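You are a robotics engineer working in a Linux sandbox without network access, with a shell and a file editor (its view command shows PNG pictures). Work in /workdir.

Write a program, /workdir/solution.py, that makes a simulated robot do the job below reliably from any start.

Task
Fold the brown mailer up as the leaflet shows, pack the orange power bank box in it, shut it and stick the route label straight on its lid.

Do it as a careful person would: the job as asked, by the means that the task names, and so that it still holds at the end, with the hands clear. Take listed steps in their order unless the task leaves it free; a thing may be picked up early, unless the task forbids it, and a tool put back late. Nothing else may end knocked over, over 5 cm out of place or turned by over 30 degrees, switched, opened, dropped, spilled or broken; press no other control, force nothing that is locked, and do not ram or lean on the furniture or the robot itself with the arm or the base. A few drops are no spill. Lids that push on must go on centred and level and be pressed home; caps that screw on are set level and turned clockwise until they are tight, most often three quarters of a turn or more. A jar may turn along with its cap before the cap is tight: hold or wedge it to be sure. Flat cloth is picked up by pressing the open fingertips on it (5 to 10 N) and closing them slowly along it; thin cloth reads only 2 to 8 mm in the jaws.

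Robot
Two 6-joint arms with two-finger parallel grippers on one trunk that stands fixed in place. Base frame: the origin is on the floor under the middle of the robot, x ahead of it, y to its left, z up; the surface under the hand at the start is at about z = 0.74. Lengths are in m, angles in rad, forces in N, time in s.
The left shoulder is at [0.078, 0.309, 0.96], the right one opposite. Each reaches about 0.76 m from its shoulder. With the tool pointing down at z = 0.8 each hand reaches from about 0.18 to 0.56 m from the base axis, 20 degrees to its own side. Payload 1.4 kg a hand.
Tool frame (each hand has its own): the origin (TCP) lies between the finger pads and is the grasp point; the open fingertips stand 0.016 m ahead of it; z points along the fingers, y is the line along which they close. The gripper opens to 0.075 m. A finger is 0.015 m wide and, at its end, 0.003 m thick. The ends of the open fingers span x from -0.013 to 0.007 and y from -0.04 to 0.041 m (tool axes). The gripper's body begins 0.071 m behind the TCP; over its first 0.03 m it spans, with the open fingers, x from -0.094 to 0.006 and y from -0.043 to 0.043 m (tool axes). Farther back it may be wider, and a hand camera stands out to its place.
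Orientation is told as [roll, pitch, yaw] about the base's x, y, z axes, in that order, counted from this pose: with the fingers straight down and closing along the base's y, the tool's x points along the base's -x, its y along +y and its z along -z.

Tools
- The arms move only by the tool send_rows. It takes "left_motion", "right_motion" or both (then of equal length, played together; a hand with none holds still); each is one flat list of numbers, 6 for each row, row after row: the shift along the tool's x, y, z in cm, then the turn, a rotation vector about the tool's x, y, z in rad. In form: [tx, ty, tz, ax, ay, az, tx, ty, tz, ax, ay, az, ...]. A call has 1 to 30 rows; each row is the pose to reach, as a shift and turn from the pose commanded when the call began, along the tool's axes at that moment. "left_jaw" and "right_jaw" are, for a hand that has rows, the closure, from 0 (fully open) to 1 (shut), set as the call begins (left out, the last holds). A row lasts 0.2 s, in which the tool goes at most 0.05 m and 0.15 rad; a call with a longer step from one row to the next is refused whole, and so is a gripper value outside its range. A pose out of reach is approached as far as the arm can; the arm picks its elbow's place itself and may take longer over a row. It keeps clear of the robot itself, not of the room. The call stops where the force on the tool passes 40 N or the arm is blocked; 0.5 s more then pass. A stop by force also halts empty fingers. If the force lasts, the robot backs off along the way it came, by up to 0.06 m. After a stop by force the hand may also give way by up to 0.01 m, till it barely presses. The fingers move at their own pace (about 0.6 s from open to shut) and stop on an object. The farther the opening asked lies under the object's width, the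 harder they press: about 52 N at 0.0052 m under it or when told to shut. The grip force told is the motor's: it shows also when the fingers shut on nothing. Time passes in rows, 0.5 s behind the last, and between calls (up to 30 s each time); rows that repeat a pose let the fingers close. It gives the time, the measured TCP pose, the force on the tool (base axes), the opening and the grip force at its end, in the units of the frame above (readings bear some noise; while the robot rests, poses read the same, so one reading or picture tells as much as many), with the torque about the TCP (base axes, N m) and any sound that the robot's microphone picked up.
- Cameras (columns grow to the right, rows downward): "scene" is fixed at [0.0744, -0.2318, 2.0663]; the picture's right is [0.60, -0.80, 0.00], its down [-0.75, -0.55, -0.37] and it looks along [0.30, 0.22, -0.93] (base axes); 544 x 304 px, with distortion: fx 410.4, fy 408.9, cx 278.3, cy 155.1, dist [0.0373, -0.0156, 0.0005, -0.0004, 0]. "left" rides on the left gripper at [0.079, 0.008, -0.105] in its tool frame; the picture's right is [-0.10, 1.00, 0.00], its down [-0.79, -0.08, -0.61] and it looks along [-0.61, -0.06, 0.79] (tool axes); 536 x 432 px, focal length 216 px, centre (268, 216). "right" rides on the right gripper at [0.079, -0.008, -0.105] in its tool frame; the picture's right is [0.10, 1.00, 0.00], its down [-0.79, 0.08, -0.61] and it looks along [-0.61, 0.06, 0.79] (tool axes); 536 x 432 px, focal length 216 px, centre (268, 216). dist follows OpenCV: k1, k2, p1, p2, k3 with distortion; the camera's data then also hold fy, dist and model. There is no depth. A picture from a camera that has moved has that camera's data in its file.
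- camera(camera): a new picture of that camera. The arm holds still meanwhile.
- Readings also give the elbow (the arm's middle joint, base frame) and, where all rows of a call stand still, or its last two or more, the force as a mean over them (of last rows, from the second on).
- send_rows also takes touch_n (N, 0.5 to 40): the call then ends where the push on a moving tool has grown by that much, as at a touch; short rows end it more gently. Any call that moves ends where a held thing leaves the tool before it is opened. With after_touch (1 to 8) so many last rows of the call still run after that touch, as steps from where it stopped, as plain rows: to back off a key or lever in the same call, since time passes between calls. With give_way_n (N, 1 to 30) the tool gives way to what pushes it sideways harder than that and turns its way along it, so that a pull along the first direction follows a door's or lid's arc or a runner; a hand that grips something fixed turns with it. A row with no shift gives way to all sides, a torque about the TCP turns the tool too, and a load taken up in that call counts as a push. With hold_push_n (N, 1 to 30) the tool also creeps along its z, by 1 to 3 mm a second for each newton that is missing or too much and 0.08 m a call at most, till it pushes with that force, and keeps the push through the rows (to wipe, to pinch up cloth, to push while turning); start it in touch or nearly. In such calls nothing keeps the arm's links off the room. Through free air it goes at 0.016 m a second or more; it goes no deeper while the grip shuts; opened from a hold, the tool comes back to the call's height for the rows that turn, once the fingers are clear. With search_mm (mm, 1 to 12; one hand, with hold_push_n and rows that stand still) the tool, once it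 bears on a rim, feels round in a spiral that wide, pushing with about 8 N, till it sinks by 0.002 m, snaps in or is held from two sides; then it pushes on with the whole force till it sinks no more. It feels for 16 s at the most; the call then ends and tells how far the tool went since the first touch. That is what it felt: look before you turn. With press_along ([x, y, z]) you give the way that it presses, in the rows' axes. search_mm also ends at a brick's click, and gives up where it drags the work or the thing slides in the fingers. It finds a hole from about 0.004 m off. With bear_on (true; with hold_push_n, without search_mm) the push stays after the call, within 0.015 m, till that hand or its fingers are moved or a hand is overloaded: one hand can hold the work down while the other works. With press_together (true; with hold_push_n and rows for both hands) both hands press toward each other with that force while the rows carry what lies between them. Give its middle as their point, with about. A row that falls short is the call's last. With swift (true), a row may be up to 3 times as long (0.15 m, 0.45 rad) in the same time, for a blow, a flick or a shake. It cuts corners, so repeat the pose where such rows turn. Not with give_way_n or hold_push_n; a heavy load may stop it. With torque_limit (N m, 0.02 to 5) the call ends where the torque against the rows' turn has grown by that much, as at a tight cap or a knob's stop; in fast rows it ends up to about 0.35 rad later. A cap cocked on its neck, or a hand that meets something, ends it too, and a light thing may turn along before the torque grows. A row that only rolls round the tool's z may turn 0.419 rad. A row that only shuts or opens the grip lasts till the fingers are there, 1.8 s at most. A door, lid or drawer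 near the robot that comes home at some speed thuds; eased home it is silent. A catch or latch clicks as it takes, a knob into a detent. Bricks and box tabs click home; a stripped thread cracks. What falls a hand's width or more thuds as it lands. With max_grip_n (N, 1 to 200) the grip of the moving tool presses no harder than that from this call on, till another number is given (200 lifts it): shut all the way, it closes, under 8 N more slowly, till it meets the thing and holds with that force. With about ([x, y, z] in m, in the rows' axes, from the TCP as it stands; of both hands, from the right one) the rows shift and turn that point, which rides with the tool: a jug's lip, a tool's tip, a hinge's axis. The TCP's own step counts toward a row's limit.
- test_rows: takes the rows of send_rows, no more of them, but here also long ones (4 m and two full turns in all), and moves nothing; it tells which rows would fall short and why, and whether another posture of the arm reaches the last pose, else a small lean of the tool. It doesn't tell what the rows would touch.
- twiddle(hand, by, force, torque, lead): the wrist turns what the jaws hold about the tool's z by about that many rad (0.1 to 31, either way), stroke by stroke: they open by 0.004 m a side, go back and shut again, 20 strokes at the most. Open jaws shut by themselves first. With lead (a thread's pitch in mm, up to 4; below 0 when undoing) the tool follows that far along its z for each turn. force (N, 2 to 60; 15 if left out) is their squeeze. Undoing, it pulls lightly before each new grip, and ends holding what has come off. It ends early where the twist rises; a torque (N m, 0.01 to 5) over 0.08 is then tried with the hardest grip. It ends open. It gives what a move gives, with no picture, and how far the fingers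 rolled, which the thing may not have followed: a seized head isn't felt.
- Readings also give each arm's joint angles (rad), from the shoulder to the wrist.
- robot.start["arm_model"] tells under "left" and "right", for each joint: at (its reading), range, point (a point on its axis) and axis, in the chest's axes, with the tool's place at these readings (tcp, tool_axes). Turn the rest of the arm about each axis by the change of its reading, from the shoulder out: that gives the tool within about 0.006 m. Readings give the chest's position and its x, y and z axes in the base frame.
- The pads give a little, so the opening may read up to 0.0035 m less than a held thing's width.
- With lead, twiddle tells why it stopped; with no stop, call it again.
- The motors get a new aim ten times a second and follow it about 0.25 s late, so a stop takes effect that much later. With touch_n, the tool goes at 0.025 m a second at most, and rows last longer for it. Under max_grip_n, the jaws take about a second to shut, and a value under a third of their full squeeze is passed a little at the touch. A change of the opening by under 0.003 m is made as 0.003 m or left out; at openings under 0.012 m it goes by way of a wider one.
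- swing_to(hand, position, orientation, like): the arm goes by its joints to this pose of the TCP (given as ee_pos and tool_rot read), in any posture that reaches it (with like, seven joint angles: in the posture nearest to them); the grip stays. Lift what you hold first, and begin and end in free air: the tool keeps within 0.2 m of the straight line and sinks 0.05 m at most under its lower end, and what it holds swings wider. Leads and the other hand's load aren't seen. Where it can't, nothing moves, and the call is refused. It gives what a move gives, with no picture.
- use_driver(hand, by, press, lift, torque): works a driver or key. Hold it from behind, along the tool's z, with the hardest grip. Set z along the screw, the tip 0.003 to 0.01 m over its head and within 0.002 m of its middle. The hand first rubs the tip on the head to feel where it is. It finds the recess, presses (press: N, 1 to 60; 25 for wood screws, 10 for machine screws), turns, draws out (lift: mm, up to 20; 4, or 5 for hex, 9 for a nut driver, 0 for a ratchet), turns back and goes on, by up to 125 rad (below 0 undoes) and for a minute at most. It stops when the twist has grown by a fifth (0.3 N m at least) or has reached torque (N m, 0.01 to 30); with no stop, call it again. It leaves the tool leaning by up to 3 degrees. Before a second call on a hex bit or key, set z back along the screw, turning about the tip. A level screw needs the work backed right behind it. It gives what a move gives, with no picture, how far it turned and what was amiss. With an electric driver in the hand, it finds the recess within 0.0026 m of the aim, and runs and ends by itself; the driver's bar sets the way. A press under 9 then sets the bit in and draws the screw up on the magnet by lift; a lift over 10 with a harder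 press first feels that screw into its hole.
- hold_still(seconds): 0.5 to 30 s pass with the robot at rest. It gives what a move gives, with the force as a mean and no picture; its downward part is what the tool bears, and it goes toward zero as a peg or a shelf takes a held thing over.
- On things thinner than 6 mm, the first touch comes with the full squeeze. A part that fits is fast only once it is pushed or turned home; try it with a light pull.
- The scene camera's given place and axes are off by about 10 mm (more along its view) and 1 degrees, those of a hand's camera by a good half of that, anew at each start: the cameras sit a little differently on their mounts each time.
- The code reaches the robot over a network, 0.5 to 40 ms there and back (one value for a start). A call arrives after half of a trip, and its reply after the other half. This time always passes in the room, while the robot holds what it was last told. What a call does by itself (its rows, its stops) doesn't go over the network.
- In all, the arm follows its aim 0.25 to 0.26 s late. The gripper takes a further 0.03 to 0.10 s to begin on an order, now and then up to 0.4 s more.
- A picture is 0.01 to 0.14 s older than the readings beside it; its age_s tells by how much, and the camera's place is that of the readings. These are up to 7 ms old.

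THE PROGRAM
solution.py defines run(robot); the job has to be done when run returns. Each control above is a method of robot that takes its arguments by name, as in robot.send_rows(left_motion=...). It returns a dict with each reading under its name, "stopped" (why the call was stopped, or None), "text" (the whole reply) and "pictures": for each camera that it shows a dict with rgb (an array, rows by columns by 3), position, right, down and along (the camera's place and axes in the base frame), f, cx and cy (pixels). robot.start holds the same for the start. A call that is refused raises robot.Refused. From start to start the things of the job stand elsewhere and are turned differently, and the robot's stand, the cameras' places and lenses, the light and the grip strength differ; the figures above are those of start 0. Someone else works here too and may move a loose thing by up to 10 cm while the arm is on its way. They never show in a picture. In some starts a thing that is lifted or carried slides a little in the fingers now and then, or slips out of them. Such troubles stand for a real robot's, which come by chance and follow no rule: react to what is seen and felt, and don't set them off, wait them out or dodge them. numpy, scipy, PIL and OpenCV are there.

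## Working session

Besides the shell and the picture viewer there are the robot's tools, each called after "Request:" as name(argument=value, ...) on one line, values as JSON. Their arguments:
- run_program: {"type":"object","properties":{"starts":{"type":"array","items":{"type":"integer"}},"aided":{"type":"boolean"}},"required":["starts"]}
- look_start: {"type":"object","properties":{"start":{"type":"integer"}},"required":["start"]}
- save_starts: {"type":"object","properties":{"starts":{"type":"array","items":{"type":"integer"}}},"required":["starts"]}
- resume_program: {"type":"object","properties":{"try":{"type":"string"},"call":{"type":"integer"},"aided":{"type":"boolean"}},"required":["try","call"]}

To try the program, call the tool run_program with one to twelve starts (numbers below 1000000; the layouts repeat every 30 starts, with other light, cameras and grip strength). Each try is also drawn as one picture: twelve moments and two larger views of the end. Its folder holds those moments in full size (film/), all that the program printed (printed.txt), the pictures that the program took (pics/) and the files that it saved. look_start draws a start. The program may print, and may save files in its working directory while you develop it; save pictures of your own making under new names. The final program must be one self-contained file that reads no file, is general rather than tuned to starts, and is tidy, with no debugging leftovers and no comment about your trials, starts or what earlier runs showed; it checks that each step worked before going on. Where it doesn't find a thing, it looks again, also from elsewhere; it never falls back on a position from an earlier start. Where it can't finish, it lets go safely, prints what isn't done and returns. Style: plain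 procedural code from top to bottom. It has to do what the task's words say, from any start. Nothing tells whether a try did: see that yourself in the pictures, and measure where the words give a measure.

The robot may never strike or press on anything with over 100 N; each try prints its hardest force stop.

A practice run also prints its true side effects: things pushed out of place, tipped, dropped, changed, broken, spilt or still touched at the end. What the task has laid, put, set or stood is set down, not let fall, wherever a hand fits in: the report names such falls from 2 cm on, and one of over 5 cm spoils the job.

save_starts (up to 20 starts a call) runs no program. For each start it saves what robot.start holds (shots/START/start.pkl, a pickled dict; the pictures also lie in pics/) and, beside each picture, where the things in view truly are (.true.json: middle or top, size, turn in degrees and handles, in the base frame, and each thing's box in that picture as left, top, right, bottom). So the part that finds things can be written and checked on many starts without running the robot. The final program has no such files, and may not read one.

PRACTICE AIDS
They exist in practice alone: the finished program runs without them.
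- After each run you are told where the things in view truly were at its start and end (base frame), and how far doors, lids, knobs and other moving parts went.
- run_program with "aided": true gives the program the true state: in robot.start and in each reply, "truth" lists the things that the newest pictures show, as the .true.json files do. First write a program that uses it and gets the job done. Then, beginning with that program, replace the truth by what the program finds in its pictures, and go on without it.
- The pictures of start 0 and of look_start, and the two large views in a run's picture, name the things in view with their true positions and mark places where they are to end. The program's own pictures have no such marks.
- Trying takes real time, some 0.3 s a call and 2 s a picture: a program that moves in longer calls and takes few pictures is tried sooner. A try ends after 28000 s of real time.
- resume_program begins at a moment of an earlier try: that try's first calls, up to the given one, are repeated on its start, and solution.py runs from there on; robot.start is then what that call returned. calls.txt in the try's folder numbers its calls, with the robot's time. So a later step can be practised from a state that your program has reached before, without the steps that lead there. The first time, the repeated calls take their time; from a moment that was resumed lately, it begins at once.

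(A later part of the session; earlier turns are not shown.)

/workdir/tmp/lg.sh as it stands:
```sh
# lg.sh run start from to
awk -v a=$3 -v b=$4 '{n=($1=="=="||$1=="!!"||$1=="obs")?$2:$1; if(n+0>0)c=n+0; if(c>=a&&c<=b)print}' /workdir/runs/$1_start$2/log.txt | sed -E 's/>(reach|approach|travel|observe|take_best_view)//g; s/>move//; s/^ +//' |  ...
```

Request:
run_program(starts=[4,1,13,23], aided=true)

```text
start 4: the program ran to its end; ended at 887 s after 525 calls; force stops 1, the hardest at 42 N; side effects: none; picture: runs/076_start4/film.png
truly, at the start (base frame, m): brown mailer middle [0.494, -0.008, 0.741], turned 40.0 degrees; orange power bank box middle [0.501, 0.357, 0.755], turned -143.0 degrees; brown mailer inside top [0.492, -0.005, 0.743], turned 40.0 degrees; route label middle [0.421, -0.354, 0.815], turned -77.0 degrees; brown mailer left inner wall middle [0.354, -0.125, 0.741], turned to -0.0 degrees (shut 90.0, open 0.0); brown mailer tuck flap middle [0.342, 0.173, 0.741], turned to -0.0 degrees (shut 90.0, open 0.0); brown mailer left lid wing middle [0.316, 0.052, 0.741], turned to 0.0 degrees (shut 90.0, open 0.0); brown mailer lid middle [0.391, 0.115, 0.741], turned to -0.0 degrees (shut 90.0, open 0.0); brown mailer left wall top middle [0.379, -0.105, 0.741], turned to -0.0 degrees (shut 90.0, open 0.0); brown mailer left outer wall middle [0.404, -0.084, 0.741], turned to -0.0 degrees (shut 90.0, open 0.0); brown mailer left back ear middle [0.361, -0.016, 0.741], turned to 0.0 degrees (shut 90.0, open 0.0); brown mailer back wall middle [0.442, 0.055, 0.741], turned to -0.0 degrees (shut 90.0, open 0.0); brown mailer left front ear middle [0.463, -0.138, 0.741], turned to -0.0 degrees (shut 90.0, open 0.0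); brown mailer right lid wing middle [0.466, 0.179, 0.741], turned to 0.0 degrees (shut 90.0, open 0.0); brown mailer right back ear middle [0.525, 0.122, 0.741], turned to 0.0 degrees (shut 90.0, open 0.0); label feeder middle [0.466, -0.344, 0.777], turned -77.0 degrees
truly, at the end (base frame, m): brown mailer middle [0.424, -0.001, 0.742], turned -84.0 degrees; orange power bank box middle [0.471, 0.548, 0.755], turned -142.0 degrees; brown mailer inside top [0.428, -0.001, 0.743], turned -84.0 degrees; route label middle [0.421, -0.354, 0.815], turned -77.0 degrees; label feeder middle [0.466, -0.344, 0.777], turned -77.0 degrees
truly, parts that move: brown mailer left inner wall turns from 90 (shut) to 0 (open) degrees: -0 at the start, -0 to 111.1 on the way, 51.1 at the end; brown mailer tuck flap turns from 90 (shut) to 0 (open) degrees: -0 at the start, -5.6 to -0 on the way, -1.2 at the end; brown mailer left lid wing turns from 90 (shut) to 0 (open) degrees: 0 at the start, 0 to 0.2 on the way, 0.2 at the end; brown mailer lid turns from 90 (shut) to 0 (open) degrees: -0 at the start, -31.8 to 6 on the way, -14.1 at the end; brown mailer left wall top turns from 90 (shut) to 0 (open) degrees: -0 at the start, -0 to 88.5 on the way, 49.9 at the end; brown mailer left outer wall turns from 90 (shut) to 0 (open) degrees: -0 at the start, -0 to 91.2 on the way, 51.1 at the end; brown mailer left back ear turns from 90 (shut) to 0 (open) degrees: 0 at the start, -37 to 157.8 on the way, 83.5 at the end; brown mailer back wall turns from 90 (shut) to 0 (open) degrees: -0 at the start, -0.4 to 149.1 on the way, 81.8 at the end
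54 Measuring up went wrong: the sightings of the blank do not agree
511 roll_side went wrong: stopped in row 1 (left hand): the force on the tool passed its limit at 42 N (the readings are from after the stop); the commanded pose is now the measured one
520 Not done: a side wall is not rolled in

start 1: the program ran to its end; ended at 826 s after 523 calls; force stops 2, the hardest at 42 N; side effects: none; picture: runs/076_start1/film.png
truly, at the start (base frame, m): brown mailer middle [0.452, 0.021, 0.741], turned 172.0 degrees; orange power bank box middle [0.334, 0.255, 0.755], turned 118.0 degrees; brown mailer inside top [0.452, 0.017, 0.743], turned 172.0 degrees; route label middle [0.536, -0.284, 0.815], turned -67.0 degrees; brown mailer tuck flap middle [0.421, -0.213, 0.741], turned to -0.0 degrees (shut 90.0, open 0.0); brown mailer right lid wing middle [0.333, -0.125, 0.741], turned to 0.0 degrees (shut 90.0, open 0.0); label feeder middle [0.579, -0.266, 0.777], turned -67.0 degrees; brown mailer lid middle [0.431, -0.138, 0.741], turned to -0.0 degrees (shut 90.0, open 0.0)
truly, at the end (base frame, m): brown mailer middle [0.461, 0.01, 0.741], turned -82.0 degrees; orange power bank box middle [0.466, 0.553, 0.755], turned 118.0 degrees; brown mailer inside top [0.465, 0.01, 0.743], turned -82.0 degrees; route label middle [0.536, -0.284, 0.815], turned -67.0 degrees
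truly, parts that move: brown mailer tuck flap turns from 90 (shut) to 0 (open) degrees: -0 at the start, -4.7 to -0 on the way, -1.3 at the end; brown mailer right lid wing turns from 90 (shut) to 0 (open) degrees: 0 at the start, 0 to 0.3 on the way, 0.3 at the end; brown mailer lid turns from 90 (shut) to 0 (open) degrees: -0 at the start, -36.8 to 4.7 on the way, -17.7 at the end; brown mailer right front ear turns from 90 (shut) to 0 (open) degrees: -0 at the start, -7.2 to -0 on the way, -1 at the end; brown mailer front wall turns from 90 (shut) to 0 (open) degrees: 0 at the start, 0 to 140 on the way, 80.6 at the end; brown mailer right outer wall turns from 90 (shut) to 0 (open) degrees: -0 at the start, -0 to 0.9 on the way, 0.5 at the end; brown mailer right wall top turns from 90 (shut) to 0 (open) degrees: -0 at the start, -0 to 0.1 on the way, 0.1 at the end; brown mailer right inner wall turns from 90 (shut) to 0 (open) degrees: -0 at the start, -0 to -0 on the way, 0 at the end
430 roll_side went wrong: stopped in row 1 (left hand): the force on the tool passed its limit at 42 N (the readings are from after the stop); the commanded pose is now the measured one
471 roll_side went wrong: stopped in row 1 (left hand): the force on the tool passed its limit at 40 N (the readings are from after the stop); the commanded pose is now the measured one
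487 nudge_back went wrong: the right hand got no proper grip
502 roll_side went wrong: the right hand got no proper grip
514 nudge_back went wrong: the right hand got no proper grip
520 Not done: a side wall is not rolled in

start 13: the program ran to its end; ended at 359 s after 156 calls; force stops 0; side effects: none; picture: runs/076_start13/film.png
truly, at the start (base frame, m): brown mailer middle [0.493, -0.025, 0.741], turned -123.0 degrees; orange power bank box middle [0.423, 0.179, 0.755], turned 1.0 degrees; brown mailer inside top [0.496, -0.027, 0.743], turned -123.0 degrees; route label middle [0.41, -0.364, 0.815], turned -126.0 degrees; brown mailer right inner wall middle [0.393, -0.178, 0.741], turned to -0.0 degrees (shut 90.0, open 0.0); brown mailer right wall top middle [0.411, -0.151, 0.741], turned to -0.0 degrees (shut 90.0, open 0.0); brown mailer right outer wall middle [0.429, -0.124, 0.741], turned to -0.0 degrees (shut 90.0, open 0.0); brown mailer right front ear middle [0.368, -0.071, 0.741], turned to -0.0 degrees (shut 90.0, open 0.0); brown mailer right back ear middle [0.501, -0.158, 0.741], turned to 0.0 degrees (shut 90.0, open 0.0); brown mailer front wall middle [0.425, 0.019, 0.741], turned to 0.0 degrees (shut 90.0, open 0.0); label feeder middle [0.447, -0.391, 0.777], turned -126.0 degrees; brown mailer left front ear middle [0.485, 0.109, 0.741], turned to -0.0 degrees (shut 90.0, open 0.0); brown mailer right lid wing middle [0.574, -0.195, 0.741], turned to 0.0 degrees (shut 90.0, open 0.0); brown mailer back wall middle [0.561, -0.069, 0.741], turned to -0.0 degrees (shut 90.0, open 0.0); brown mailer lid middle [0.628, -0.112, 0.741], turned to -0.0 degrees (shut 90.0, open 0.0); brown mailer left outer wall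 middle [0.557, 0.074, 0.741], turned to -0.0 degrees (shut 90.0, open 0.0)
truly, at the end (base frame, m): brown mailer middle [0.493, -0.025, 0.741], turned -123.0 degrees; orange power bank box middle [0.423, 0.179, 0.755], turned 1.0 degrees; brown mailer inside top [0.496, -0.027, 0.743], turned -123.0 degrees; route label middle [0.41, -0.364, 0.815], turned -126.0 degrees; label feeder middle [0.447, -0.391, 0.777], turned -126.0 degrees; brown mailer right inner wall middle [0.393, -0.178, 0.741], turned to -0.0 degrees (shut 90.0, open 0.0)
truly, parts that move: brown mailer right inner wall turns from 90 (shut) to 0 (open) degrees: -0 at the start, -0 to -0 on the way, -0 at the end; brown mailer right wall top turns from 90 (shut) to 0 (open) degrees: -0 at the start, -0 to -0 on the way, -0 at the end; brown mailer right outer wall turns from 90 (shut) to 0 (open) degrees: -0 at the start, -0 to -0 on the way, -0 at the end; brown mailer right front ear turns from 90 (shut) to 0 (open) degrees: -0 at the start, -0 to -0 on the way, -0 at the end; brown mailer right back ear turns from 90 (shut) to 0 (open) degrees: 0 at the start, 0 to 0 on the way, 0 at the end; brown mailer front wall turns from 90 (shut) to 0 (open) degrees: 0 at the start, 0 to 0 on the way, 0 at the end; brown mailer left front ear turns from 90 (shut) to 0 (open) degrees: -0 at the start, -0 to -0 on the way, -0 at the end; brown mailer right lid wing turns from 90 (shut) to 0 (open) degrees: 0 at the start, 0 to 0 on the way, 0 at the end
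54 Measuring up went wrong: the sightings of the blank do not agree
104 Measuring up went wrong: the sightings of the blank do not agree
154 Measuring up went wrong: the sightings of the blank do not agree
154 Not done: the arms could not be calibrated

start 23: the program ran to its end; ended at 866 s after 537 calls; force stops 2, the hardest at 49 N; side effects: none; picture: runs/076_start23/film.png
truly, at the start (base frame, m): brown mailer middle [0.374, 0.12, 0.741], turned -128.0 degrees; orange power bank box middle [0.465, 0.417, 0.755], turned -120.0 degrees; brown mailer inside top [0.377, 0.118, 0.743], turned -128.0 degrees; route label middle [0.411, -0.183, 0.815], turned -125.0 degrees; label feeder middle [0.449, -0.209, 0.777], turned -125.0 degrees; brown mailer left front ear middle [0.377, 0.254, 0.741], turned to -0.0 degrees (shut 90.0, open 0.0); brown mailer right lid wing middle [0.441, -0.056, 0.741], turned to 0.0 degrees (shut 90.0, open 0.0); brown mailer right inner wall middle [0.262, -0.025, 0.741], turned to -0.0 degrees (shut 90.0, open 0.0); brown mailer front wall middle [0.31, 0.169, 0.741], turned to 0.0 degrees (shut 90.0, open 0.0); brown mailer right back ear middle [0.371, -0.014, 0.741], turned to 0.0 degrees (shut 90.0, open 0.0)
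truly, at the end (base frame, m): brown mailer middle [0.408, 0.14, 0.742], turned -86.0 degrees; orange power bank box middle [0.467, 0.551, 0.755], turned -118.0 degrees; brown mailer inside top [0.411, 0.141, 0.743], turned -86.0 degrees; route label middle [0.411, -0.183, 0.815], turned -126.0 degrees; brown mailer left wall top middle [0.399, 0.265, 0.791], turned to 52.1 degrees (shut 90.0, open 0.0); brown mailer left inner wall middle [0.401, 0.236, 0.801], turned to 63.8 degrees (shut 90.0, open 0.0); brown mailer left front ear middle [0.369, 0.222, 0.772], turned to 92.8 degrees (shut 90.0, open 0.0); brown mailer left outer wall middle [0.4, 0.247, 0.765], turned to 51.2 degrees (shut 90.0, open 0.0); brown mailer left lid wing middle [0.48, 0.244, 0.845], turned to 1.2 degrees (shut 90.0, open 0.0); label feeder middle [0.449, -0.209, 0.777], turned -125.0 degrees
truly, parts that move: brown mailer left front ear turns from 90 (shut) to 0 (open) degrees: -0 at the start, -8.2 to 157.2 on the way, 92.8 at the end; brown mailer right lid wing turns from 90 (shut) to 0 (open) degrees: 0 at the start, 0 to 0.1 on the way, 0.1 at the end; brown mailer right inner wall turns from 90 (shut) to 0 (open) degrees: -0 at the start, -0 to 0.3 on the way, 0.2 at the end; brown mailer front wall turns from 90 (shut) to 0 (open) degrees: 0 at the start, 0 to 140.4 on the way, 83.3 at the end; brown mailer right back ear turns from 90 (shut) to 0 (open) degrees: 0 at the start, -70.8 to 0.3 on the way, -30.3 at the end; brown mailer left outer wall turns from 90 (shut) to 0 (open) degrees: -0 at the start, -0.1 to 90.5 on the way, 51.2 at the end; brown mailer left wall top turns from 90 (shut) to 0 (open) degrees: -0 at the start, -0.1 to 99.3 on the way, 52.1 at the end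; brown mailer left inner wall turns from 90 (shut) to 0 (open) degrees: -0 at the start, -0.1 to 109.5 on the way, 63.8 at the end
184 raise_back went wrong: the mailer was moved
193 carry_by_front went wrong: the mailer was moved
203 carry_by_front went wrong: the mailer was moved
214 raise_back went wrong: the mailer was moved
388 roll_side went wrong: stopped in row 1 (left hand): the force on the tool passed its limit at 49 N (the readings are from after the stop); the commanded pose is now the measured one
431 nudge_back went wrong: stopped in row 3 (left hand): the force on the tool passed its limit at 40 N (the readings are from after the stop); the commanded pose is now the measured one
432 While backing off: the left hand cannot reach [500.  98. 828.]
460 nudge_back went wrong: the right hand got no proper grip
472 roll_side went wrong: the right hand got no proper grip
484 nudge_back went wrong: the right hand got no proper grip
498 roll_side went wrong: the right hand got no proper grip
512 fold_ear went wrong: the right hand got no proper grip
526 fold_ear went wrong: the right hand got no proper grip
533 Not done: a side wall is not rolled in
```

```bash
cd /workdir; for s in 4 1 23; do echo "### $s"; grep '^==\|^!!' runs/076_start$s/log.txt | cut -c1-90 | sed 's/ cpu.*//' | awk '{printf "%s | ", $0} END{print ""}'; done; grep calib runs/076_start*/log.txt; bash tmp/lg.sh 076 4 240 345
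```

```text
### 4
!! 54 Measuring up went wrong: the sightings of the blank do not agree | == 110 park_bank at (495,-10,40) t=242 | == 121 pinch_front at (495,-10,40) t=264 | == 136 pinch_front at (494,-11,40) t=289 | == 151 carry_by_front (410,60,0) at (493,-11,40) t=312 | == 181 fold_front at (414,72,1) t=354 | == 196 raise_back at (414,73,2) t=391 | == 222 fold_back at (413,45,1) t=441 | == 252 carry_by_front (410,20,-85) at (415,42,1) t=490 | == 266 carry_by_front (410,20,-85) at (410,14,-45) t=512 | == 280 fold_ear front ear- at (410,16,-85) t=535 | == 304 fold_ear back ear- at (410,15,-85) t=573 | == 320 nudge_back at (409,15,-85) t=600 | == 327 roll_side - at (408,16,-84) t=612 | == 353 nudge_back at (415,-8,-88) t=645 | == 360 roll_side - at (413,-5,-86) t=658 | == 388 nudge_back at (407,-4,-84) t=695 | == 395 roll_side - at (404,-5,-84) t=706 | == 421 nudge_back at (409,-3,-83) t=738 | == 428 roll_side - at (402,-5,-83) t=751 | == 454 nudge_back at (407,-3,-82) t=784 | == 461 roll_side - at (400,-4,-82) t=796 | == 487 nudge_back at (406,1,-81) t=829 | == 494 roll_side - at (397,-0,-81) t=842 | !! 511 roll_side went wrong: stopped in row 1 (left hand): the force on the tool passed it | !! 520 Not done: a side wall is not rolled in | 
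### 1
== 58 park_bank at (454,20,172) t=116 | == 69 pinch_front at (454,20,172) t=138 | == 84 pinch_front at (451,20,172) t=163 | == 99 pinch_front at (451,20,172) t=186 | == 114 pinch_front at (451,21,172) t=210 | == 129 carry_by_front (410,60,0) at (451,21,172) t=234 | == 156 carry_by_front (410,60,0) at (405,66,-117) t=273 | == 185 fold_front at (410,79,-0) t=313 | == 199 raise_back at (408,80,-1) t=343 | == 225 fold_back at (410,56,-1) t=393 | == 254 carry_by_front (410,20,-85) at (410,56,-1) t=435 | == 267 fold_ear front ear- at (409,23,-85) t=466 | == 291 fold_ear back ear- at (409,22,-85) t=510 | == 307 nudge_back at (408,23,-84) t=538 | == 314 roll_side - at (406,24,-83) t=551 | == 340 nudge_back at (405,14,-83) t=583 | == 347 roll_side - at (403,14,-82) t=596 | == 373 nudge_back at (402,17,-80) t=630 | == 380 roll_side - at (400,17,-80) t=642 | == 406 nudge_back at (398,18,-77) t=675 | == 413 roll_side - at (397,19,-77) t=687 | !! 430 roll_side went wrong: stopped in row 1 (left hand): the force on the tool passed it | == 439 nudge_back at (408,23,-79) t=718 | == 454 roll_side - at (431,15,-81) t=740 | !! 471 roll_side went wrong: stopped in row 1 (left hand): the force on the tool passed it | == 480 nudge_back at (461,10,-81) t=769 | !! 487 nudge_back went wrong: the right hand got no proper grip | == 495 roll_side - at (461,10,-81) t=783 | !! 502 roll_side went wrong: the right hand got no proper grip | == 508 nudge_back at (461,10,-82) t=802 | !! 514 nudge_back went wrong: the right hand got no proper grip | !! 520 Not done: a side wall is not rolled in | 
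### 23
== 59 park_bank at (375,121,-128) t=114 | == 70 pinch_front at (375,121,-128) t=136 | == 85 pinch_front at (375,120,-128) t=161 | == 99 carry_by_front (410,140,0) at (374,120,-128) t=184 | == 130 fold_front at (411,153,-1) t=228 | == 144 raise_back at (411,151,-1) t=258 | == 173 raise_back at (411,142,5) t=308 | !! 184 raise_back went wrong: the mailer was moved | == 189 carry_by_front (390,180,0) at (427,118,17) t=332 | !! 193 carry_by_front went wrong: the mailer was moved | == 199 carry_by_front (410,60,-10) at (431,85,18) t=351 | !! 203 carry_by_front went wrong: the mailer was moved | == 209 raise_back at (419,120,11) t=370 | !! 214 raise_back went wrong: the mailer was moved | == 221 raise_back at (420,118,11) t=386 | == 247 fold_back at (419,90,11) t=434 | == 276 carry_by_front (330,0,-105) at (421,85,10) t=475 | == 291 fold_ear front ear- at (326,5,-105) t=512 | == 315 fold_ear back ear- at (333,2,-105) t=556 | == 331 nudge_back at (333,3,-105) t=583 | == 338 roll_side - at (332,3,-104) t=597 | == 364 nudge_back at (336,-6,-105) t=630 | == 371 roll_side - at (335,-6,-104) t=640 | !! 388 roll_side went wrong: stopped in row 1 (left hand): the force on the tool passed it | == 397 roll_side - at (348,-12,-107) t=669 | == 429 nudge_back at (373,-31,-109) t=710 | !! 431 nudge_back went wrong: stopped in row 3 (left hand): the force on the tool passed i | !! 432 While backing off: the left hand cannot reach [500.  98. 828.] | == 438 carry_by_front (410,140,-85) at (376,-33,-109) t=724 | == 453 nudge_back at (407,140,-86) t=754 | !! 460 nudge_back went wrong: the right hand got no proper grip | == 466 roll_side - at (408,141,-86) t=779 | !! 472 roll_side went wrong: the right hand got no proper grip | == 478 nudge_back at (412,142,-87) t=795 | !! 484 nudge_back went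 wrong: the right hand got no proper grip | == 491 roll_side - at (412,140,-86) t=812 | !! 498 roll_side went wrong: the right hand got no proper grip | == 505 fold_ear front ear- at (411,139,-86) t=829 | !! 512 fold_ear went wrong: the right hand got no proper grip | == 519 fold_ear front ear- at (411,140,-86) t=843 | !! 526 fold_ear went wrong: the right hand got no proper grip | !! 533 Not done: a side wall is not rolled in | 
runs/076_start1/log.txt:  1 measure_up:2417>calibrate>survey>park>travel l(316,-438,235)e(-0,-1,1)g75/0 bank(334,255,755,118,0) label(536,-284,815,-67,0)
runs/076_start1/log.txt:  2 measure_up:2417>calibrate>survey>park>travel>command_anew 
runs/076_start1/log.txt:  3 measure_up:2417>calibrate>survey>park>travel r(176,550,234)e(1,0,0)g75/0 
runs/076_start1/log.txt:  4 measure_up:2417>calibrate>survey>park>travel>command_anew 
runs/076_start1/log.txt:  10 measure_up:2417>calibrate>travel l(121,-158,99)e(-10,-1,-5)g75/0 
runs/076_start1/log.txt:  12 measure_up:2417>calibrate>travel l(-4,-50,92)e(-3,1,-6)g75/0 
runs/076_start1/log.txt:  14 measure_up:2417>calibrate>travel l(3,-16,116)e(1,-3,1)g75/0 
runs/076_start1/log.txt:  16 measure_up:2417>calibrate>travel l(152,-27,111)e(-2,2,-3)g75/0 
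runs/076_start1/log.txt:  18 measure_up:2417>calibrate>travel l(210,-134,166)e(-0,1,-1)g75/0 
runs/076_start1/log.txt:  20 measure_up:2417>calibrate>travel l(69,157,171)e(-4,-3,3)g75/0 
runs/076_start1/log.txt:  22 measure_up:2417>calibrate>travel l(71,-15,171)e(-2,3,-4)g75/0 
runs/076_start1/log.txt:  24 measure_up:2417>calibrate>travel l(-66,-14,155)e(1,4,0)g75/0 
runs/076_start1/log.txt:  26 measure_up:2417>calibrate>travel l(169,-69,113)e(-5,1,-2)g75/0 
runs/076_start1/log.txt:  28 measure_up:2417>calibrate>travel l(48,25,119)e(-3,-3,0)g75/0 
runs/076_start1/log.txt:  30 measure_up:2417>calibrate>park>travel l(317,-440,235)e(-0,1,1)g75/0 
runs/076_start1/log.txt:  31 measure_up:2417>calibrate>travel r(-59,176,163)e(28,-171,5)g75/0 L5:35 
runs/076_start1/log.txt:  32 measure_up:2417>calibrate>travel r(-5,10,156)e(-3,2,-2)g75/0 
runs/076_start1/log.txt:  34 measure_up:2417>calibrate>travel r(90,301,83)e(-4,2,-0)g75/0 
runs/076_start1/log.txt:  36 measure_up:2417>calibrate>travel r(101,54,147)e(-5,1,0)g75/0 
runs/076_start1/log.txt:  38 measure_up:2417>calibrate>travel r(66,197,118)e(-3,1,-1)g75/0 
runs/076_start1/log.txt:  40 measure_up:2417>calibrate>travel r(-85,121,137)e(-0,-2,2)g75/0 
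runs/076_start1/log.txt:  42 measure_up:2417>calibrate>travel r(28,106,92)e(-6,-2,-5)g75/0 
runs/076_start1/log.txt:  44 measure_up:2417>calibrate>travel r(42,247,140)e(1,-1,-2)g75/0 
runs/076_start1/log.txt:  46 measure_up:2417>calibrate>travel r(53,75,98)e(-4,-2,-5)g75/0 
runs/076_start1/log.txt:  48 measure_up:2417>calibrate>travel r(-34,76,173)e(-1,-1,1)g75/0 
runs/076_start1/log.txt:  50 measure_up:2417>calibrate>travel r(-97,54,152)e(1,-2,2)g75/0 
runs/076_start1/log.txt:  52 measure_up:2417>calibrate>park>travel r(180,548,233)e(-2,3,-1)g75/0 
runs/076_start1/log.txt:    calibration 20 [True, True] misfit 1.06 err(0,1,0) fr0/0?
runs/076_start13/log.txt:  1 measure_up:2417>calibrate>survey>park>travel l(-278,-537,235)e(-6,1,1)g75/0 bank(423,179,755,1,0) label(410,-364,815,-126,0)
runs/076_start13/log.txt:  2 measure_up:2417>calibrate>survey>park>travel>command_anew 
runs/076_start13/log.txt:  3 measure_up:2417>calibrate>survey>park>travel r(562,11,235)e(-4,-2,1)g75/0 
runs/076_start13/log.txt:  4 measure_up:2417>calibrate>survey>park>travel>command_anew 
runs/076_start13/log.txt:  10 measure_up:2417>calibrate>travel l(-234,-106,177)e(35,298,66)g75/0 L0:57 
runs/076_start13/log.txt:  11 measure_up:2417>calibrate>travel l(41,34,117)e(2,-8,7)g75/0 
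runs/076_start13/log.txt:  13 measure_up:2417>calibrate>travel l(-8,-158,86)e(-2,4,-4)g75/0 
runs/076_start13/log.txt:  15 measure_up:2417>calibrate>travel l(-127,-137,108)e(0,2,0)g75/0 
runs/076_start13/log.txt:  17 measure_up:2417>calibrate>travel l(73,-11,124)e(-5,-1,-2)g75/0 
runs/076_start13/log.txt:  19 measure_up:2417>calibrate>travel l(-70,-145,80)e(-3,3,-4)g75/0 
runs/076_start13/log.txt:  21 measure_up:2417>calibrate>travel l(103,-49,110)e(-4,-4,4)g75/0 
runs/076_start13/log.txt:  23 measure_up:2417>calibrate>travel l(-26,-220,152)e(-1,1,-0)g75/0 
runs/076_start13/log.txt:  25 measure_up:2417>calibrate>travel l(11,-42,93)e(-1,2,3)g75/0 
runs/076_start13/log.txt:  27 measure_up:2417>calibrate>travel l(47,-7,112)e(-5,-0,-14)g75/0 
runs/076_start13/log.txt:  29 measure_up:2417>calibrate>travel l(-20,-175,153)e(-1,1,-4)g75/0 
runs/076_start13/log.txt:  31 measure_up:2417>calibrate>park>travel l(-279,-531,235)e(-1,-1,1)g75/0 
runs/076_start13/log.txt:  32 measure_up:2417>calibrate>travel r(118,136,156)e(-2,-184,11)g75/0 L5:33 
runs/076_start13/log.txt:  33 measure_up:2417>calibrate>travel r(-38,32,144)e(-4,3,-2)g75/0 
runs/076_start13/log.txt:  35 measure_up:2417>calibrate>travel r(-22,-68,128)e(-2,1,1)g75/0 
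runs/076_start13/log.txt:  37 measure_up:2417>calibrate>travel r(31,166,151)e(0,-8,-4)g75/0 
runs/076_start13/log.txt:  39 measure_up:2417>calibrate>travel r(265,5,166)e(-1,-1,0)g75/0 
runs/076_start13/log.txt:  41 measure_up:2417>calibrate>travel r(261,-17,103)e(-1,-0,-1)g75/0 
runs/076_start13/log.txt:  43 measure_up:2417>calibrate>travel r(62,46,87)e(0,4,1)g75/0 
runs/076_start13/log.txt:  45 measure_up:2417>calibrate>travel r(24,40,94)e(0,-3,2)g75/0 
runs/076_start13/log.txt:  47 measure_up:2417>calibrate>travel r(35,-117,74)e(-1,-3,-5)g75/0 
runs/076_start13/log.txt:  49 measure_up:2417>calibrate>travel r(-102,-105,89)e(1,1,2)g75/0 
runs/076_start13/log.txt:  51 measure_up:2417>calibrate>travel r(65,56,95)e(-1,-4,-8)g75/0 
runs/076_start13/log.txt:  53 measure_up:2417>calibrate>park>travel r(556,12,234)e(0,2,0)g75/0 
runs/076_start13/log.txt:    calibration 19 [True, True] misfit 2.39 err(1,0,-0) fr0/0?
runs/076_start13/log.txt:  60 measure_up:2417>calibrate>travel l(-237,-106,176)e(37,302,66)g75/0 L0:58 
runs/076_start13/log.txt:  61 measure_up:2417>calibrate>travel l(43,29,112)e(-3,-6,2)g75/0 
runs/076_start13/log.txt:  63 measure_up:2417>calibrate>travel l(-1,-169,89)e(-3,3,-3)g75/0 
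runs/076_start13/log.txt:  65 measure_up:2417>calibrate>travel l(-164,19,139)e(-2,1,-3)g75/0 
runs/076_start13/log.txt:  67 measure_up:2417>calibrate>travel l(-65,-154,89)e(-3,2,-1)g75/0 
runs/076_start13/log.txt:  69 measure_up:2417>calibrate>travel l(104,-58,114)e(-2,-2,1)g75/0 
runs/076_start13/log.txt:  71 measure_up:2417>calibrate>travel l(-35,-193,171)e(-2,1,-2)g75/0 
runs/076_start13/log.txt:  73 measure_up:2417>calibrate>travel l(-50,-82,113)e(-1,1,-1)g75/0 
runs/076_start13/log.txt:  75 measure_up:2417>calibrate>travel l(56,-9,134)e(-3,-8,3)g75/0 
runs/076_start13/log.txt:  77 measure_up:2417>calibrate>travel l(69,-54,125)e(-2,1,-5)g75/0 
runs/076_start13/log.txt:  79 measure_up:2417>calibrate>travel l(-14,-184,158)e(-2,-1,-1)g75/0 
runs/076_start13/log.txt:  81 measure_up:2417>calibrate>park>travel l(-280,-531,230)e(0,-1,-4)g75/0 
runs/076_start13/log.txt:  82 measure_up:2417>calibrate>travel r(118,137,159)e(-1,-186,14)g75/0 L5:33 
runs/076_start13/log.txt:  83 measure_up:2417>calibrate>travel r(-38,34,142)e(-3,1,-4)g75/0 
runs/076_start13/log.txt:  85 measure_up:2417>calibrate>travel r(-18,-80,128)e(-4,3,-0)g75/0 
runs/076_start13/log.txt:  87 measure_up:2417>calibrate>travel r(27,168,153)e(3,-7,-1)g75/0 
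runs/076_start13/log.txt:  89 measure_up:2417>calibrate>travel r(262,6,167)e(1,-0,2)g75/0 
runs/076_start13/log.txt:  91 measure_up:2417>calibrate>travel r(252,-9,113)e(-2,1,-2)g75/0 
runs/076_start13/log.txt:  93 measure_up:2417>calibrate>travel r(62,41,85)e(-3,5,1)g75/0 
runs/076_start13/log.txt:  95 measure_up:2417>calibrate>travel r(21,37,93)e(-0,-1,4)g75/0 
runs/076_start13/log.txt:  97 measure_up:2417>calibrate>travel r(41,-124,71)e(-1,-4,-4)g75/0 
runs/076_start13/log.txt:  99 measure_up:2417>calibrate>travel r(-101,-101,90)e(1,-3,1)g75/0 
runs/076_start13/log.txt:  101 measure_up:2417>calibrate>travel r(63,58,99)e(-0,-4,-6)g75/0 
runs/076_start13/log.txt:  103 measure_up:2417>calibrate>park>travel r(555,10,235)e(-1,4,1)g75/0 
runs/076_start13/log.txt:    calibration 18 [True, True] misfit 3.00 err(0,-0,-0) fr0/0?
runs/076_start13/log.txt:  110 measure_up:2417>calibrate>travel l(-237,-105,177)e(37,301,67)g75/0 L0:58 
runs/076_start13/log.txt:  111 measure_up:2417>calibrate>travel l(41,26,111)e(-4,-3,-0)g75/0 
runs/076_start13/log.txt:  113 measure_up:2417>calibrate>travel l(-121,-152,105)e(-3,5,-5)g75/0 
runs/076_start13/log.txt:  115 measure_up:2417>calibrate>travel l(-1,-167,90)e(-1,2,-2)g75/0 
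runs/076_start13/log.txt:  117 measure_up:2417>calibrate>travel l(-65,-153,88)e(-2,1,-2)g75/0 
runs/076_start13/log.txt:  119 measure_up:2417>calibrate>travel l(107,-59,113)e(-4,-4,1)g75/0 
runs/076_start13/log.txt:  121 measure_up:2417>calibrate>travel l(-33,-193,168)e(-2,0,-1)g75/0 
runs/076_start13/log.txt:  123 measure_up:2417>calibrate>travel l(-47,-83,110)e(-1,0,-1)g75/0 
runs/076_start13/log.txt:  125 measure_up:2417>calibrate>travel l(53,-13,128)e(-2,-2,0)g75/0 
runs/076_start13/log.txt:  127 measure_up:2417>calibrate>travel l(72,-54,121)e(-1,0,-5)g75/0 
runs/076_start13/log.txt:  129 measure_up:2417>calibrate>travel l(-13,-184,157)e(-1,-0,-1)g75/0 
runs/076_start13/log.txt:  131 measure_up:2417>calibrate>park>travel l(-278,-533,229)e(-2,-2,-5)g75/0 
runs/076_start13/log.txt:  132 measure_up:2417>calibrate>travel r(119,140,157)e(1,-188,12)g75/0 L5:33 
runs/076_start13/log.txt:  133 measure_up:2417>calibrate>travel r(-35,35,143)e(-3,-1,-3)g75/0 
runs/076_start13/log.txt:  135 measure_up:2417>calibrate>travel r(-21,-68,126)e(-2,-0,-1)g75/0 
runs/076_start13/log.txt:  137 measure_up:2417>calibrate>travel r(26,162,154)e(0,-2,-1)g75/0 
runs/076_start13/log.txt:  139 measure_up:2417>calibrate>travel r(264,5,167)e(0,-1,2)g75/0 
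runs/076_start13/log.txt:  141 measure_up:2417>calibrate>travel r(260,-19,102)e(-2,1,-1)g75/0 
runs/076_start13/log.txt:  143 measure_up:2417>calibrate>travel r(63,49,86)e(3,2,1)g75/0 
runs/076_start13/log.txt:  145 measure_up:2417>calibrate>travel r(22,38,94)e(-0,-0,3)g75/0 
runs/076_start13/log.txt:  147 measure_up:2417>calibrate>travel r(36,-116,75)e(-1,-4,-4)g75/0 
runs/076_start13/log.txt:  149 measure_up:2417>calibrate>travel r(-99,-103,89)e(1,-3,2)g75/0 
runs/076_start13/log.txt:  151 measure_up:2417>calibrate>travel r(62,53,96)e(-2,-1,-6)g75/0 
runs/076_start13/log.txt:  153 measure_up:2417>calibrate>park>travel r(557,9,236)e(-3,3,2)g75/0 
runs/076_start13/log.txt:    calibration 19 [True, True] misfit 2.47 err(1,-0,-0) fr0/0?
runs/076_start13/log.txt:!! 154 Not done: the arms could not be calibrated
runs/076_start23/log.txt:  1 measure_up:2417>calibrate>survey>park>travel l(-192,-372,234)e(-1,-0,0)g75/0 bank(465,417,755,-120,0) label(411,-183,815,-125,0)
runs/076_start23/log.txt:  2 measure_up:2417>calibrate>survey>park>travel>command_anew 
runs/076_start23/log.txt:  3 measure_up:2417>calibrate>survey>park>travel r(595,242,235)e(-1,2,1)g75/0 
runs/076_start23/log.txt:  4 measure_up:2417>calibrate>survey>park>travel>command_anew 
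runs/076_start23/log.txt:  10 measure_up:2417>calibrate>travel l(-87,-45,163)e(27,130,19)g75/0 L0:38 
runs/076_start23/log.txt:  11 measure_up:2417>calibrate>travel l(34,11,140)e(-4,1,-3)g75/0 
runs/076_start23/log.txt:  13 measure_up:2417>calibrate>travel l(-4,-59,172)e(-0,1,3)g75/0 
runs/076_start23/log.txt:  15 measure_up:2417>calibrate>travel l(-268,-32,130)e(-1,3,-1)g75/0 
runs/076_start23/log.txt:  17 measure_up:2417>calibrate>travel l(-147,-159,125)e(-2,1,0)g75/0 
runs/076_start23/log.txt:  19 measure_up:2417>calibrate>travel l(-37,62,103)e(-2,-3,-1)g75/0 
runs/076_start23/log.txt:  21 measure_up:2417>calibrate>travel l(-12,-82,182)e(-1,-0,2)g75/0 
runs/076_start23/log.txt:  23 measure_up:2417>calibrate>travel l(-81,35,158)e(0,2,-2)g75/0 
runs/076_start23/log.txt:  25 measure_up:2417>calibrate>travel l(157,78,166)e(-7,-6,-1)g75/0 
runs/076_start23/log.txt:  27 measure_up:2417>calibrate>travel l(157,19,175)e(1,2,-1)g75/0 
runs/076_start23/log.txt:  29 measure_up:2417>calibrate>travel l(-76,32,167)e(1,4,-5)g75/0 
runs/076_start23/log.txt:  31 measure_up:2417>calibrate>park>travel l(-191,-370,233)e(0,-1,-1)g75/0 
runs/076_start23/log.txt:  32 measure_up:2417>calibrate>travel r(164,258,191)e(101,-300,35)g75/0 L0:64 
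runs/076_start23/log.txt:  33 measure_up:2417>calibrate>travel r(-12,-10,159)e(-3,3,2)g75/0 
runs/076_start23/log.txt:  35 measure_up:2417>calibrate>travel r(167,142,160)e(-1,-2,-2)g75/0 
runs/076_start23/log.txt:  37 measure_up:2417>calibrate>travel r(4,37,146)e(-3,2,2)g75/0 
runs/076_start23/log.txt:  39 measure_up:2417>calibrate>travel r(-30,13,153)e(1,9,5)g75/0 
runs/076_start23/log.txt:  41 measure_up:2417>calibrate>travel r(193,11,149)e(-1,-2,-1)g75/0 
runs/076_start23/log.txt:  43 measure_up:2417>calibrate>travel r(207,94,124)e(1,-1,-0)g75/0 
runs/076_start23/log.txt:  45 measure_up:2417>calibrate>travel r(153,95,159)e(-2,0,-1)g75/0 
runs/076_start23/log.txt:  47 measure_up:2417>calibrate>travel r(55,8,122)e(-3,1,-1)g75/0 
runs/076_start23/log.txt:  49 measure_up:2417>calibrate>travel r(33,-37,108)e(1,-2,2)g75/0 
runs/076_start23/log.txt:  51 measure_up:2417>calibrate>travel r(201,22,106)e(-2,-2,-1)g75/0 
runs/076_start23/log.txt:  53 measure_up:2417>calibrate>park>travel r(597,243,235)e(-2,0,1)g75/0 
runs/076_start23/log.txt:    calibration 20 [True, True] misfit 0.54 err(-0,0,0) fr0/0
runs/076_start4/log.txt:  1 measure_up:2417>calibrate>survey>park>travel l(104,579,234)e(2,2,0)g75/0 bank(501,357,755,-143,0) label(421,-354,815,-77,0)
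runs/076_start4/log.txt:  2 measure_up:2417>calibrate>survey>park>travel>command_anew 
runs/076_start4/log.txt:  3 measure_up:2417>calibrate>survey>park>travel r(-546,-186,236)e(-5,-1,2)g75/0 
runs/076_start4/log.txt:  4 measure_up:2417>calibrate>survey>park>travel>command_anew 
runs/076_start4/log.txt:  10 measure_up:2417>calibrate>travel l(190,135,141)e(-23,84,7)g75/0 L5:21 
runs/076_start4/log.txt:  11 measure_up:2417>calibrate>travel l(144,57,131)e(-7,-6,-3)g75/0 
runs/076_start4/log.txt:  13 measure_up:2417>calibrate>travel l(11,193,115)e(-3,2,-0)g75/0 
runs/076_start4/log.txt:  15 measure_up:2417>calibrate>travel l(18,276,90)e(0,1,0)g75/0 
runs/076_start4/log.txt:  17 measure_up:2417>calibrate>travel l(-192,64,128)e(-8,-5,-1)g75/0 
runs/076_start4/log.txt:  19 measure_up:2417>calibrate>travel l(121,265,163)e(3,5,0)g75/0 
runs/076_start4/log.txt:  21 measure_up:2417>calibrate>travel l(-34,182,100)e(-1,-1,0)g75/0 
runs/076_start4/log.txt:  23 measure_up:2417>calibrate>travel l(45,61,110)e(-1,1,-8)g75/0 
runs/076_start4/log.txt:  25 measure_up:2417>calibrate>travel l(-40,282,115)e(-0,-0,-2)g75/0 
runs/076_start4/log.txt:  27 measure_up:2417>calibrate>travel l(-87,166,121)e(-1,2,-3)g75/0 
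runs/076_start4/log.txt:  29 measure_up:2417>calibrate>travel l(-139,-33,125)e(-1,-3,0)g75/0 
runs/076_start4/log.txt:  31 measure_up:2417>calibrate>park>travel l(102,579,234)e(-0,1,-0)g75/0 
runs/076_start4/log.txt:  32 measure_up:2417>calibrate>travel r(-174,-148,147)e(32,-223,29)g75/0 L0:53 
runs/076_start4/log.txt:  33 measure_up:2417>calibrate>travel r(-58,48,116)e(-6,1,-2)g75/0 
runs/076_start4/log.txt:  35 measure_up:2417>calibrate>travel r(-247,-51,83)e(-1,-2,-0)g75/0 
runs/076_start4/log.txt:  37 measure_up:2417>calibrate>travel r(-7,64,146)e(-3,2,1)g75/0 
runs/076_start4/log.txt:  39 measure_up:2417>calibrate>travel r(-5,-57,140)e(3,-3,1)g75/0 
runs/076_start4/log.txt:  41 measure_up:2417>calibrate>travel r(-92,159,117)e(-7,1,-7)g75/0 
runs/076_start4/log.txt:  43 measure_up:2417>calibrate>travel r(-272,43,115)e(-2,-0,-2)g75/0 
runs/076_start4/log.txt:  45 measure_up:2417>calibrate>travel r(-51,108,127)e(-5,5,1)g75/0 
runs/076_start4/log.txt:  47 measure_up:2417>calibrate>travel r(-21,120,83)e(2,-2,1)g75/0 
runs/076_start4/log.txt:  49 measure_up:2417>calibrate>travel r(-209,-81,158)e(-3,-0,-0)g75/0 
runs/076_start4/log.txt:  51 measure_up:2417>calibrate>travel r(-35,178,99)e(-6,2,3)g75/0 
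runs/076_start4/log.txt:  53 measure_up:2417>calibrate>park>travel r(-541,-185,234)e(-2,3,0)g75/0 
runs/076_start4/log.txt:    calibration 20 [True, True] misfit 3.25 err(0,0,0) fr0/0?
runs/076_start4/log.txt:  60 measure_up:2417>calibrate>travel l(157,190,153)e(5,204,39)g75/0 L5:42 
runs/076_start4/log.txt:  61 measure_up:2417>calibrate>travel l(20,38,117)e(-2,-1,3)g75/0 
runs/076_start4/log.txt:  63 measure_up:2417>calibrate>travel l(6,219,96)e(-4,2,-1)g75/0 
runs/076_start4/log.txt:  65 measure_up:2417>calibrate>travel l(-0,165,90)e(1,1,0)g75/0 
runs/076_start4/log.txt:  67 measure_up:2417>calibrate>travel l(-40,152,171)e(-2,0,-0)g75/0 
runs/076_start4/log.txt:  69 measure_up:2417>calibrate>travel l(-42,236,121)e(-2,1,-1)g75/0 
runs/076_start4/log.txt:  71 measure_up:2417>calibrate>travel l(-133,51,157)e(-3,-3,1)g75/0 
runs/076_start4/log.txt:  73 measure_up:2417>calibrate>travel l(171,122,116)e(-13,-21,-13)g75/0 L4:10 
runs/076_start4/log.txt:  74 measure_up:2417>calibrate>travel l(197,137,123)e(-2,7,-6)g75/0 
runs/076_start4/log.txt:  76 measure_up:2417>calibrate>travel l(-73,137,124)e(-3,2,-1)g75/0 
runs/076_start4/log.txt:  78 measure_up:2417>calibrate>travel l(18,260,136)e(0,-1,2)g75/0 
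runs/076_start4/log.txt:  80 measure_up:2417>calibrate>travel l(-129,-41,122)e(-2,-1,1)g75/0 
runs/076_start4/log.txt:  82 measure_up:2417>calibrate>park>travel l(102,577,236)e(2,-0,2)g75/0 
runs/076_start4/log.txt:  83 measure_up:2417>calibrate>travel r(-173,-153,154)e(34,-224,35)g75/0 L0:53 
runs/076_start4/log.txt:  84 measure_up:2417>calibrate>travel r(-58,39,116)e(-1,-3,-3)g75/0 
runs/076_start4/log.txt:  86 measure_up:2417>calibrate>travel r(-248,-51,82)e(-3,-0,-1)g75/0 
runs/076_start4/log.txt:  88 measure_up:2417>calibrate>travel r(-9,58,145)e(-2,-2,1)g75/0 
runs/076_start4/log.txt:  90 measure_up:2417>calibrate>travel r(-13,-56,145)e(-5,-5,5)g75/0 
runs/076_start4/log.txt:  92 measure_up:2417>calibrate>travel r(-90,152,116)e(-3,-0,-7)g75/0 
runs/076_start4/log.txt:  94 measure_up:2417>calibrate>travel r(-272,41,116)e(-2,0,-0)g75/0 
runs/076_start4/log.txt:  96 measure_up:2417>calibrate>travel r(-50,99,123)e(-0,1,-3)g75/0 
runs/076_start4/log.txt:  98 measure_up:2417>calibrate>travel r(-24,119,82)e(-1,-1,-1)g75/0 
runs/076_start4/log.txt:  100 measure_up:2417>calibrate>travel r(-209,-82,156)e(-3,1,-2)g75/0 
runs/076_start4/log.txt:  102 measure_up:2417>calibrate>travel r(-34,170,98)e(-2,-0,1)g75/0 
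runs/076_start4/log.txt:  104 measure_up:2417>calibrate>park>travel r(-539,-189,235)e(2,1,1)g75/0 
runs/076_start4/log.txt:    calibration 20 [True, True] misfit 0.73 err(-0,-1,-0) fr0/0?
240 fold_back:1781>wait li=-26 be+=-25 be-=-25
241 fold_back:1780>drive l(-30,13,28)e(-2,2,2)g0/37 L3:11 ba=146
242 fold_back:1781>wait li=-28 tu=-3 be+=-28 be-=-28 box(-0,-3,-0)
243 fold_back:1780>drive l(-31,13,27)e(-3,1,1)g0/37 L3:12 
244 fold_back:1781>wait ba=148 li=-30 tu=-2 be+=-32 be-=-32
245 fold_back:1780>drive l(-31,13,26)e(-2,1,-0)g0/37 L3:12 be+=-34 be-=-34
246 fold_back:1781>wait li=-32 be+=-37 be-=-37
247 fold_back:1783 l(-25,108,71)e(4,-0,-14)g0/37 ba=86 li=-14 be-=-18
248 fold_back:1784 r(-23,-29,87)e(6,3,0)g0/41 fr=67 be+=-18
249 fold_back:1785 r(-6,-23,142)e(1,0,1)g0/41 
obs 252 slr err(-0,-1,-0) 
== 252 carry_by_front (410,20,-85) at (415,42,1) t=490 cpu=44
253 carry_by_front:1605>seize r(-32,-86,65)e(-3,-4,-8)g45/0 
obs 256 slr err(-1,-0,-0) 
257 carry_by_front:1605>seize r(-32,-70,32)e(-3,-4,-2)g45/0 
258 carry_by_front:1605>seize>grasp>set_jaws r(-26,-65,34)e(3,1,-1)g3/28 box(1,-2,-0)
259 carry_by_front:1605>seize>grasp>wait 
260 carry_by_front:1607>carry r(-26,-50,37)e(-1,-5,-0)g3/27 fr=91 ba=84 box(-4,-27,-46)
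261 carry_by_front:1615>let_go>set_jaws r(-26,-51,32)e(-1,-6,-5)g46/0 fr=83
262 carry_by_front:1615>let_go r(-28,-43,84)e(3,1,-4)g46/0 
263 carry_by_front:1616 r(-14,-76,110)e(-2,-1,-4)g46/0 
obs 266 slr err(-0,-1,-0) 
== 266 carry_by_front (410,20,-85) at (410,14,-45) t=512 cpu=48
267 carry_by_front:1605>seize r(25,-66,74)e(-4,-1,-5)g46/0 
obs 270 slr err(0,-2,-0) 
271 carry_by_front:1605>seize r(26,-61,34)e(-5,-2,-3)g46/0 
272 carry_by_front:1605>seize>grasp>set_jaws r(25,-54,34)e(-2,1,-4)g3/27 fr=85 box(1,-4,0)
273 carry_by_front:1605>seize>grasp>wait 
274 carry_by_front:1607>carry r(28,-52,34)e(-1,-3,-4)g3/27 fr=90 box(-3,4,-40)
275 carry_by_front:1615>let_go>set_jaws r(26,-54,32)e(-3,-1,-5)g44/0 fr=83
276 carry_by_front:1615>let_go r(25,-49,82)e(2,-0,-6)g44/0 
277 carry_by_front:1616 r(7,-59,179)e(-1,-0,-4)g44/0 
obs 280 slr err(1,-0,0) 
== 280 fold_ear front ear- at (410,16,-85) t=535 cpu=51
281 fold_ear:1872>hold>seize r(53,-65,74)e(-4,-2,-5)g44/0 
obs 284 slr err(1,0,0) 
285 fold_ear:1872>hold>seize r(54,-62,32)e(-7,-3,-5)g44/0 
286 fold_ear:1872>hold>seize>grasp>set_jaws r(53,-56,33)e(-3,-1,-5)g3/27 box(-0,-3,-0)
287 fold_ear:1872>hold>seize>grasp>wait 
288 fold_ear:1872>hold r(53,-50,34)e(0,1,-4)g3/27 fr=90 ba=82 box(-2,2,-0)
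plan 25 rise_out=52 rise=55 lean=0 roll_out=5 roll=22
289 fold_ear:1874 l(-157,-69,48)e(0,-0,-12)g0/38 
obs 292 slr err(0,-0,0) 
293 fold_ear:1875 l(-110,-32,5)e(-2,2,-14)g0/38 fe-=49 box(4,3,-1)
294 fold_ear:1876>drive l(-98,-25,6)e(-1,2,-14)g0/37 fe-=77
295 fold_ear:1876>drive l(-84,-23,11)e(0,1,-9)g0/37 fe-=106
296 fold_ear:1876>drive l(-70,-29,14)e(-3,-1,-6)g0/37 fe-=139
297 fold_ear:1876>drive l(-62,-38,14)e(-5,1,-5)g0/37 fe-=164
298 fold_ear:1876>drive l(-59,-34,15)e(-1,-2,-5)g0/37 fe-=158
299 fold_ear:1877>wait 
300 fold_ear:1878 l(-143,-19,24)e(2,2,-16)g0/37 fe-=92
301 fold_ear:1879 l(-110,20,71)e(1,1,-14)g0/37 
obs 304 slr err(-0,-1,0) 
== 304 fold_ear back ear- at (410,15,-85) t=573 cpu=52
plan 24 rise_out=52 rise=56 lean=14 roll_out=16 roll=31
305 fold_ear:1874 l(-152,96,43)e(3,1,-12)g0/37 
obs 308 slr err(-1,-1,0) 
309 fold_ear:1875 l(-106,26,8)e(-4,1,-16)g0/37 be-=62 box(-1,-3,2)
310 fold_ear:1876>drive l(-94,18,8)e(-6,1,-16)g0/37 be-=85
311 fold_ear:1876>drive l(-79,23,19)e(0,-2,-5)g0/37 ba=81 be-=112
312 fold_ear:1876>drive l(-70,30,21)e(3,2,-2)g0/37 ba=76 be-=131
313 fold_ear:1876>drive l(-58,45,26)e(11,0,3)g0/36 ba=70 be-=158
314 fold_ear:1876>drive l(-57,38,23)e(4,-2,0)g0/37 be-=150
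315 fold_ear:1877>wait be-=146
316 fold_ear:1878 l(-141,26,30)e(4,2,-14)g0/37 be-=84
317 fold_ear:1879 l(-84,-6,131)e(1,0,-15)g0/36 
obs 320 slr err(-0,-1,0) 
== 320 nudge_back at (409,15,-85) t=600 cpu=54
plan 18 rise=20 lean=8 roll=-15
321 nudge_back:1899 l(-128,90,29)e(5,3,-7)g0/37 
322 nudge_back:1900 l(-67,58,34)e(-1,1,-12)g0/37 fr=92 ba=93
323 nudge_back:1901>wait 
324 nudge_back:1902 l(-128,99,28)e(9,6,-8)g0/37 ba=87
obs 327 slr err(-0,1,0) 
== 327 roll_side - at (408,16,-84) t=612 cpu=54
plan 23 rise=40 lean_out=-0 lean=37
328 roll_side:1943 l(-233,-3,22)e(-2,1,-14)g0/37 
329 roll_side:1944 l(-227,-4,0)e(-3,0,-5)g0/37 
330 roll_side:1945>settle l(-226,-5,-0)e(-4,-1,-6)g0/37 
331 roll_side:1945>settle l(-226,-6,-1)e(-5,-1,-7)g0/37 
332 roll_side:1945>settle l(-224,-6,-1)e(-4,-3,-7)g0/37 
333 roll_side:1946 r(52,-57,64)e(-7,-6,-4)g3/27 fr=60 ba=83 box(2,-12,1) tilt17
334 roll_side:1947 l(-207,10,-2)e(3,11,-5)g0/37 box(3,4,-1) tilt16
335 roll_side:1948 r(52,-51,34)e(-6,-9,-4)g3/28 fr=91 ou-=4 to-=3 in-=2
obs 338 slr err(-0,1,-0) 
339 roll_side:1951 l(-122,-4,75)e(-5,-0,-17)g0/37 ou-=66 to-=5 in-=4
340 roll_side:1952 l(-103,-6,48)e(-7,-1,-16)g40/0 be-=91 ou-=90 to-=3 in-=2
341 roll_side:1953 l(-103,3,67)e(41,5,22)g40/0 L3:12 ba=81 fe-=113 be-=96 to-=76 box(29,21,-11)
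342 roll_side:1954 l(-103,4,67)e(43,1,37)g27/0 L4:10 fe-=111 to-=44
343 roll_side:1955>drive l(-106,5,63)e(44,2,46)g27/0 L4:11 
344 roll_side:1955>drive l(-105,4,64)e(43,1,47)g27/0 L4:18 
345 roll_side:1956 l(-96,9,67)e(48,-16,49)g0/41 fr=89 fe-=92 be-=88 ou-=86 to-=38
```

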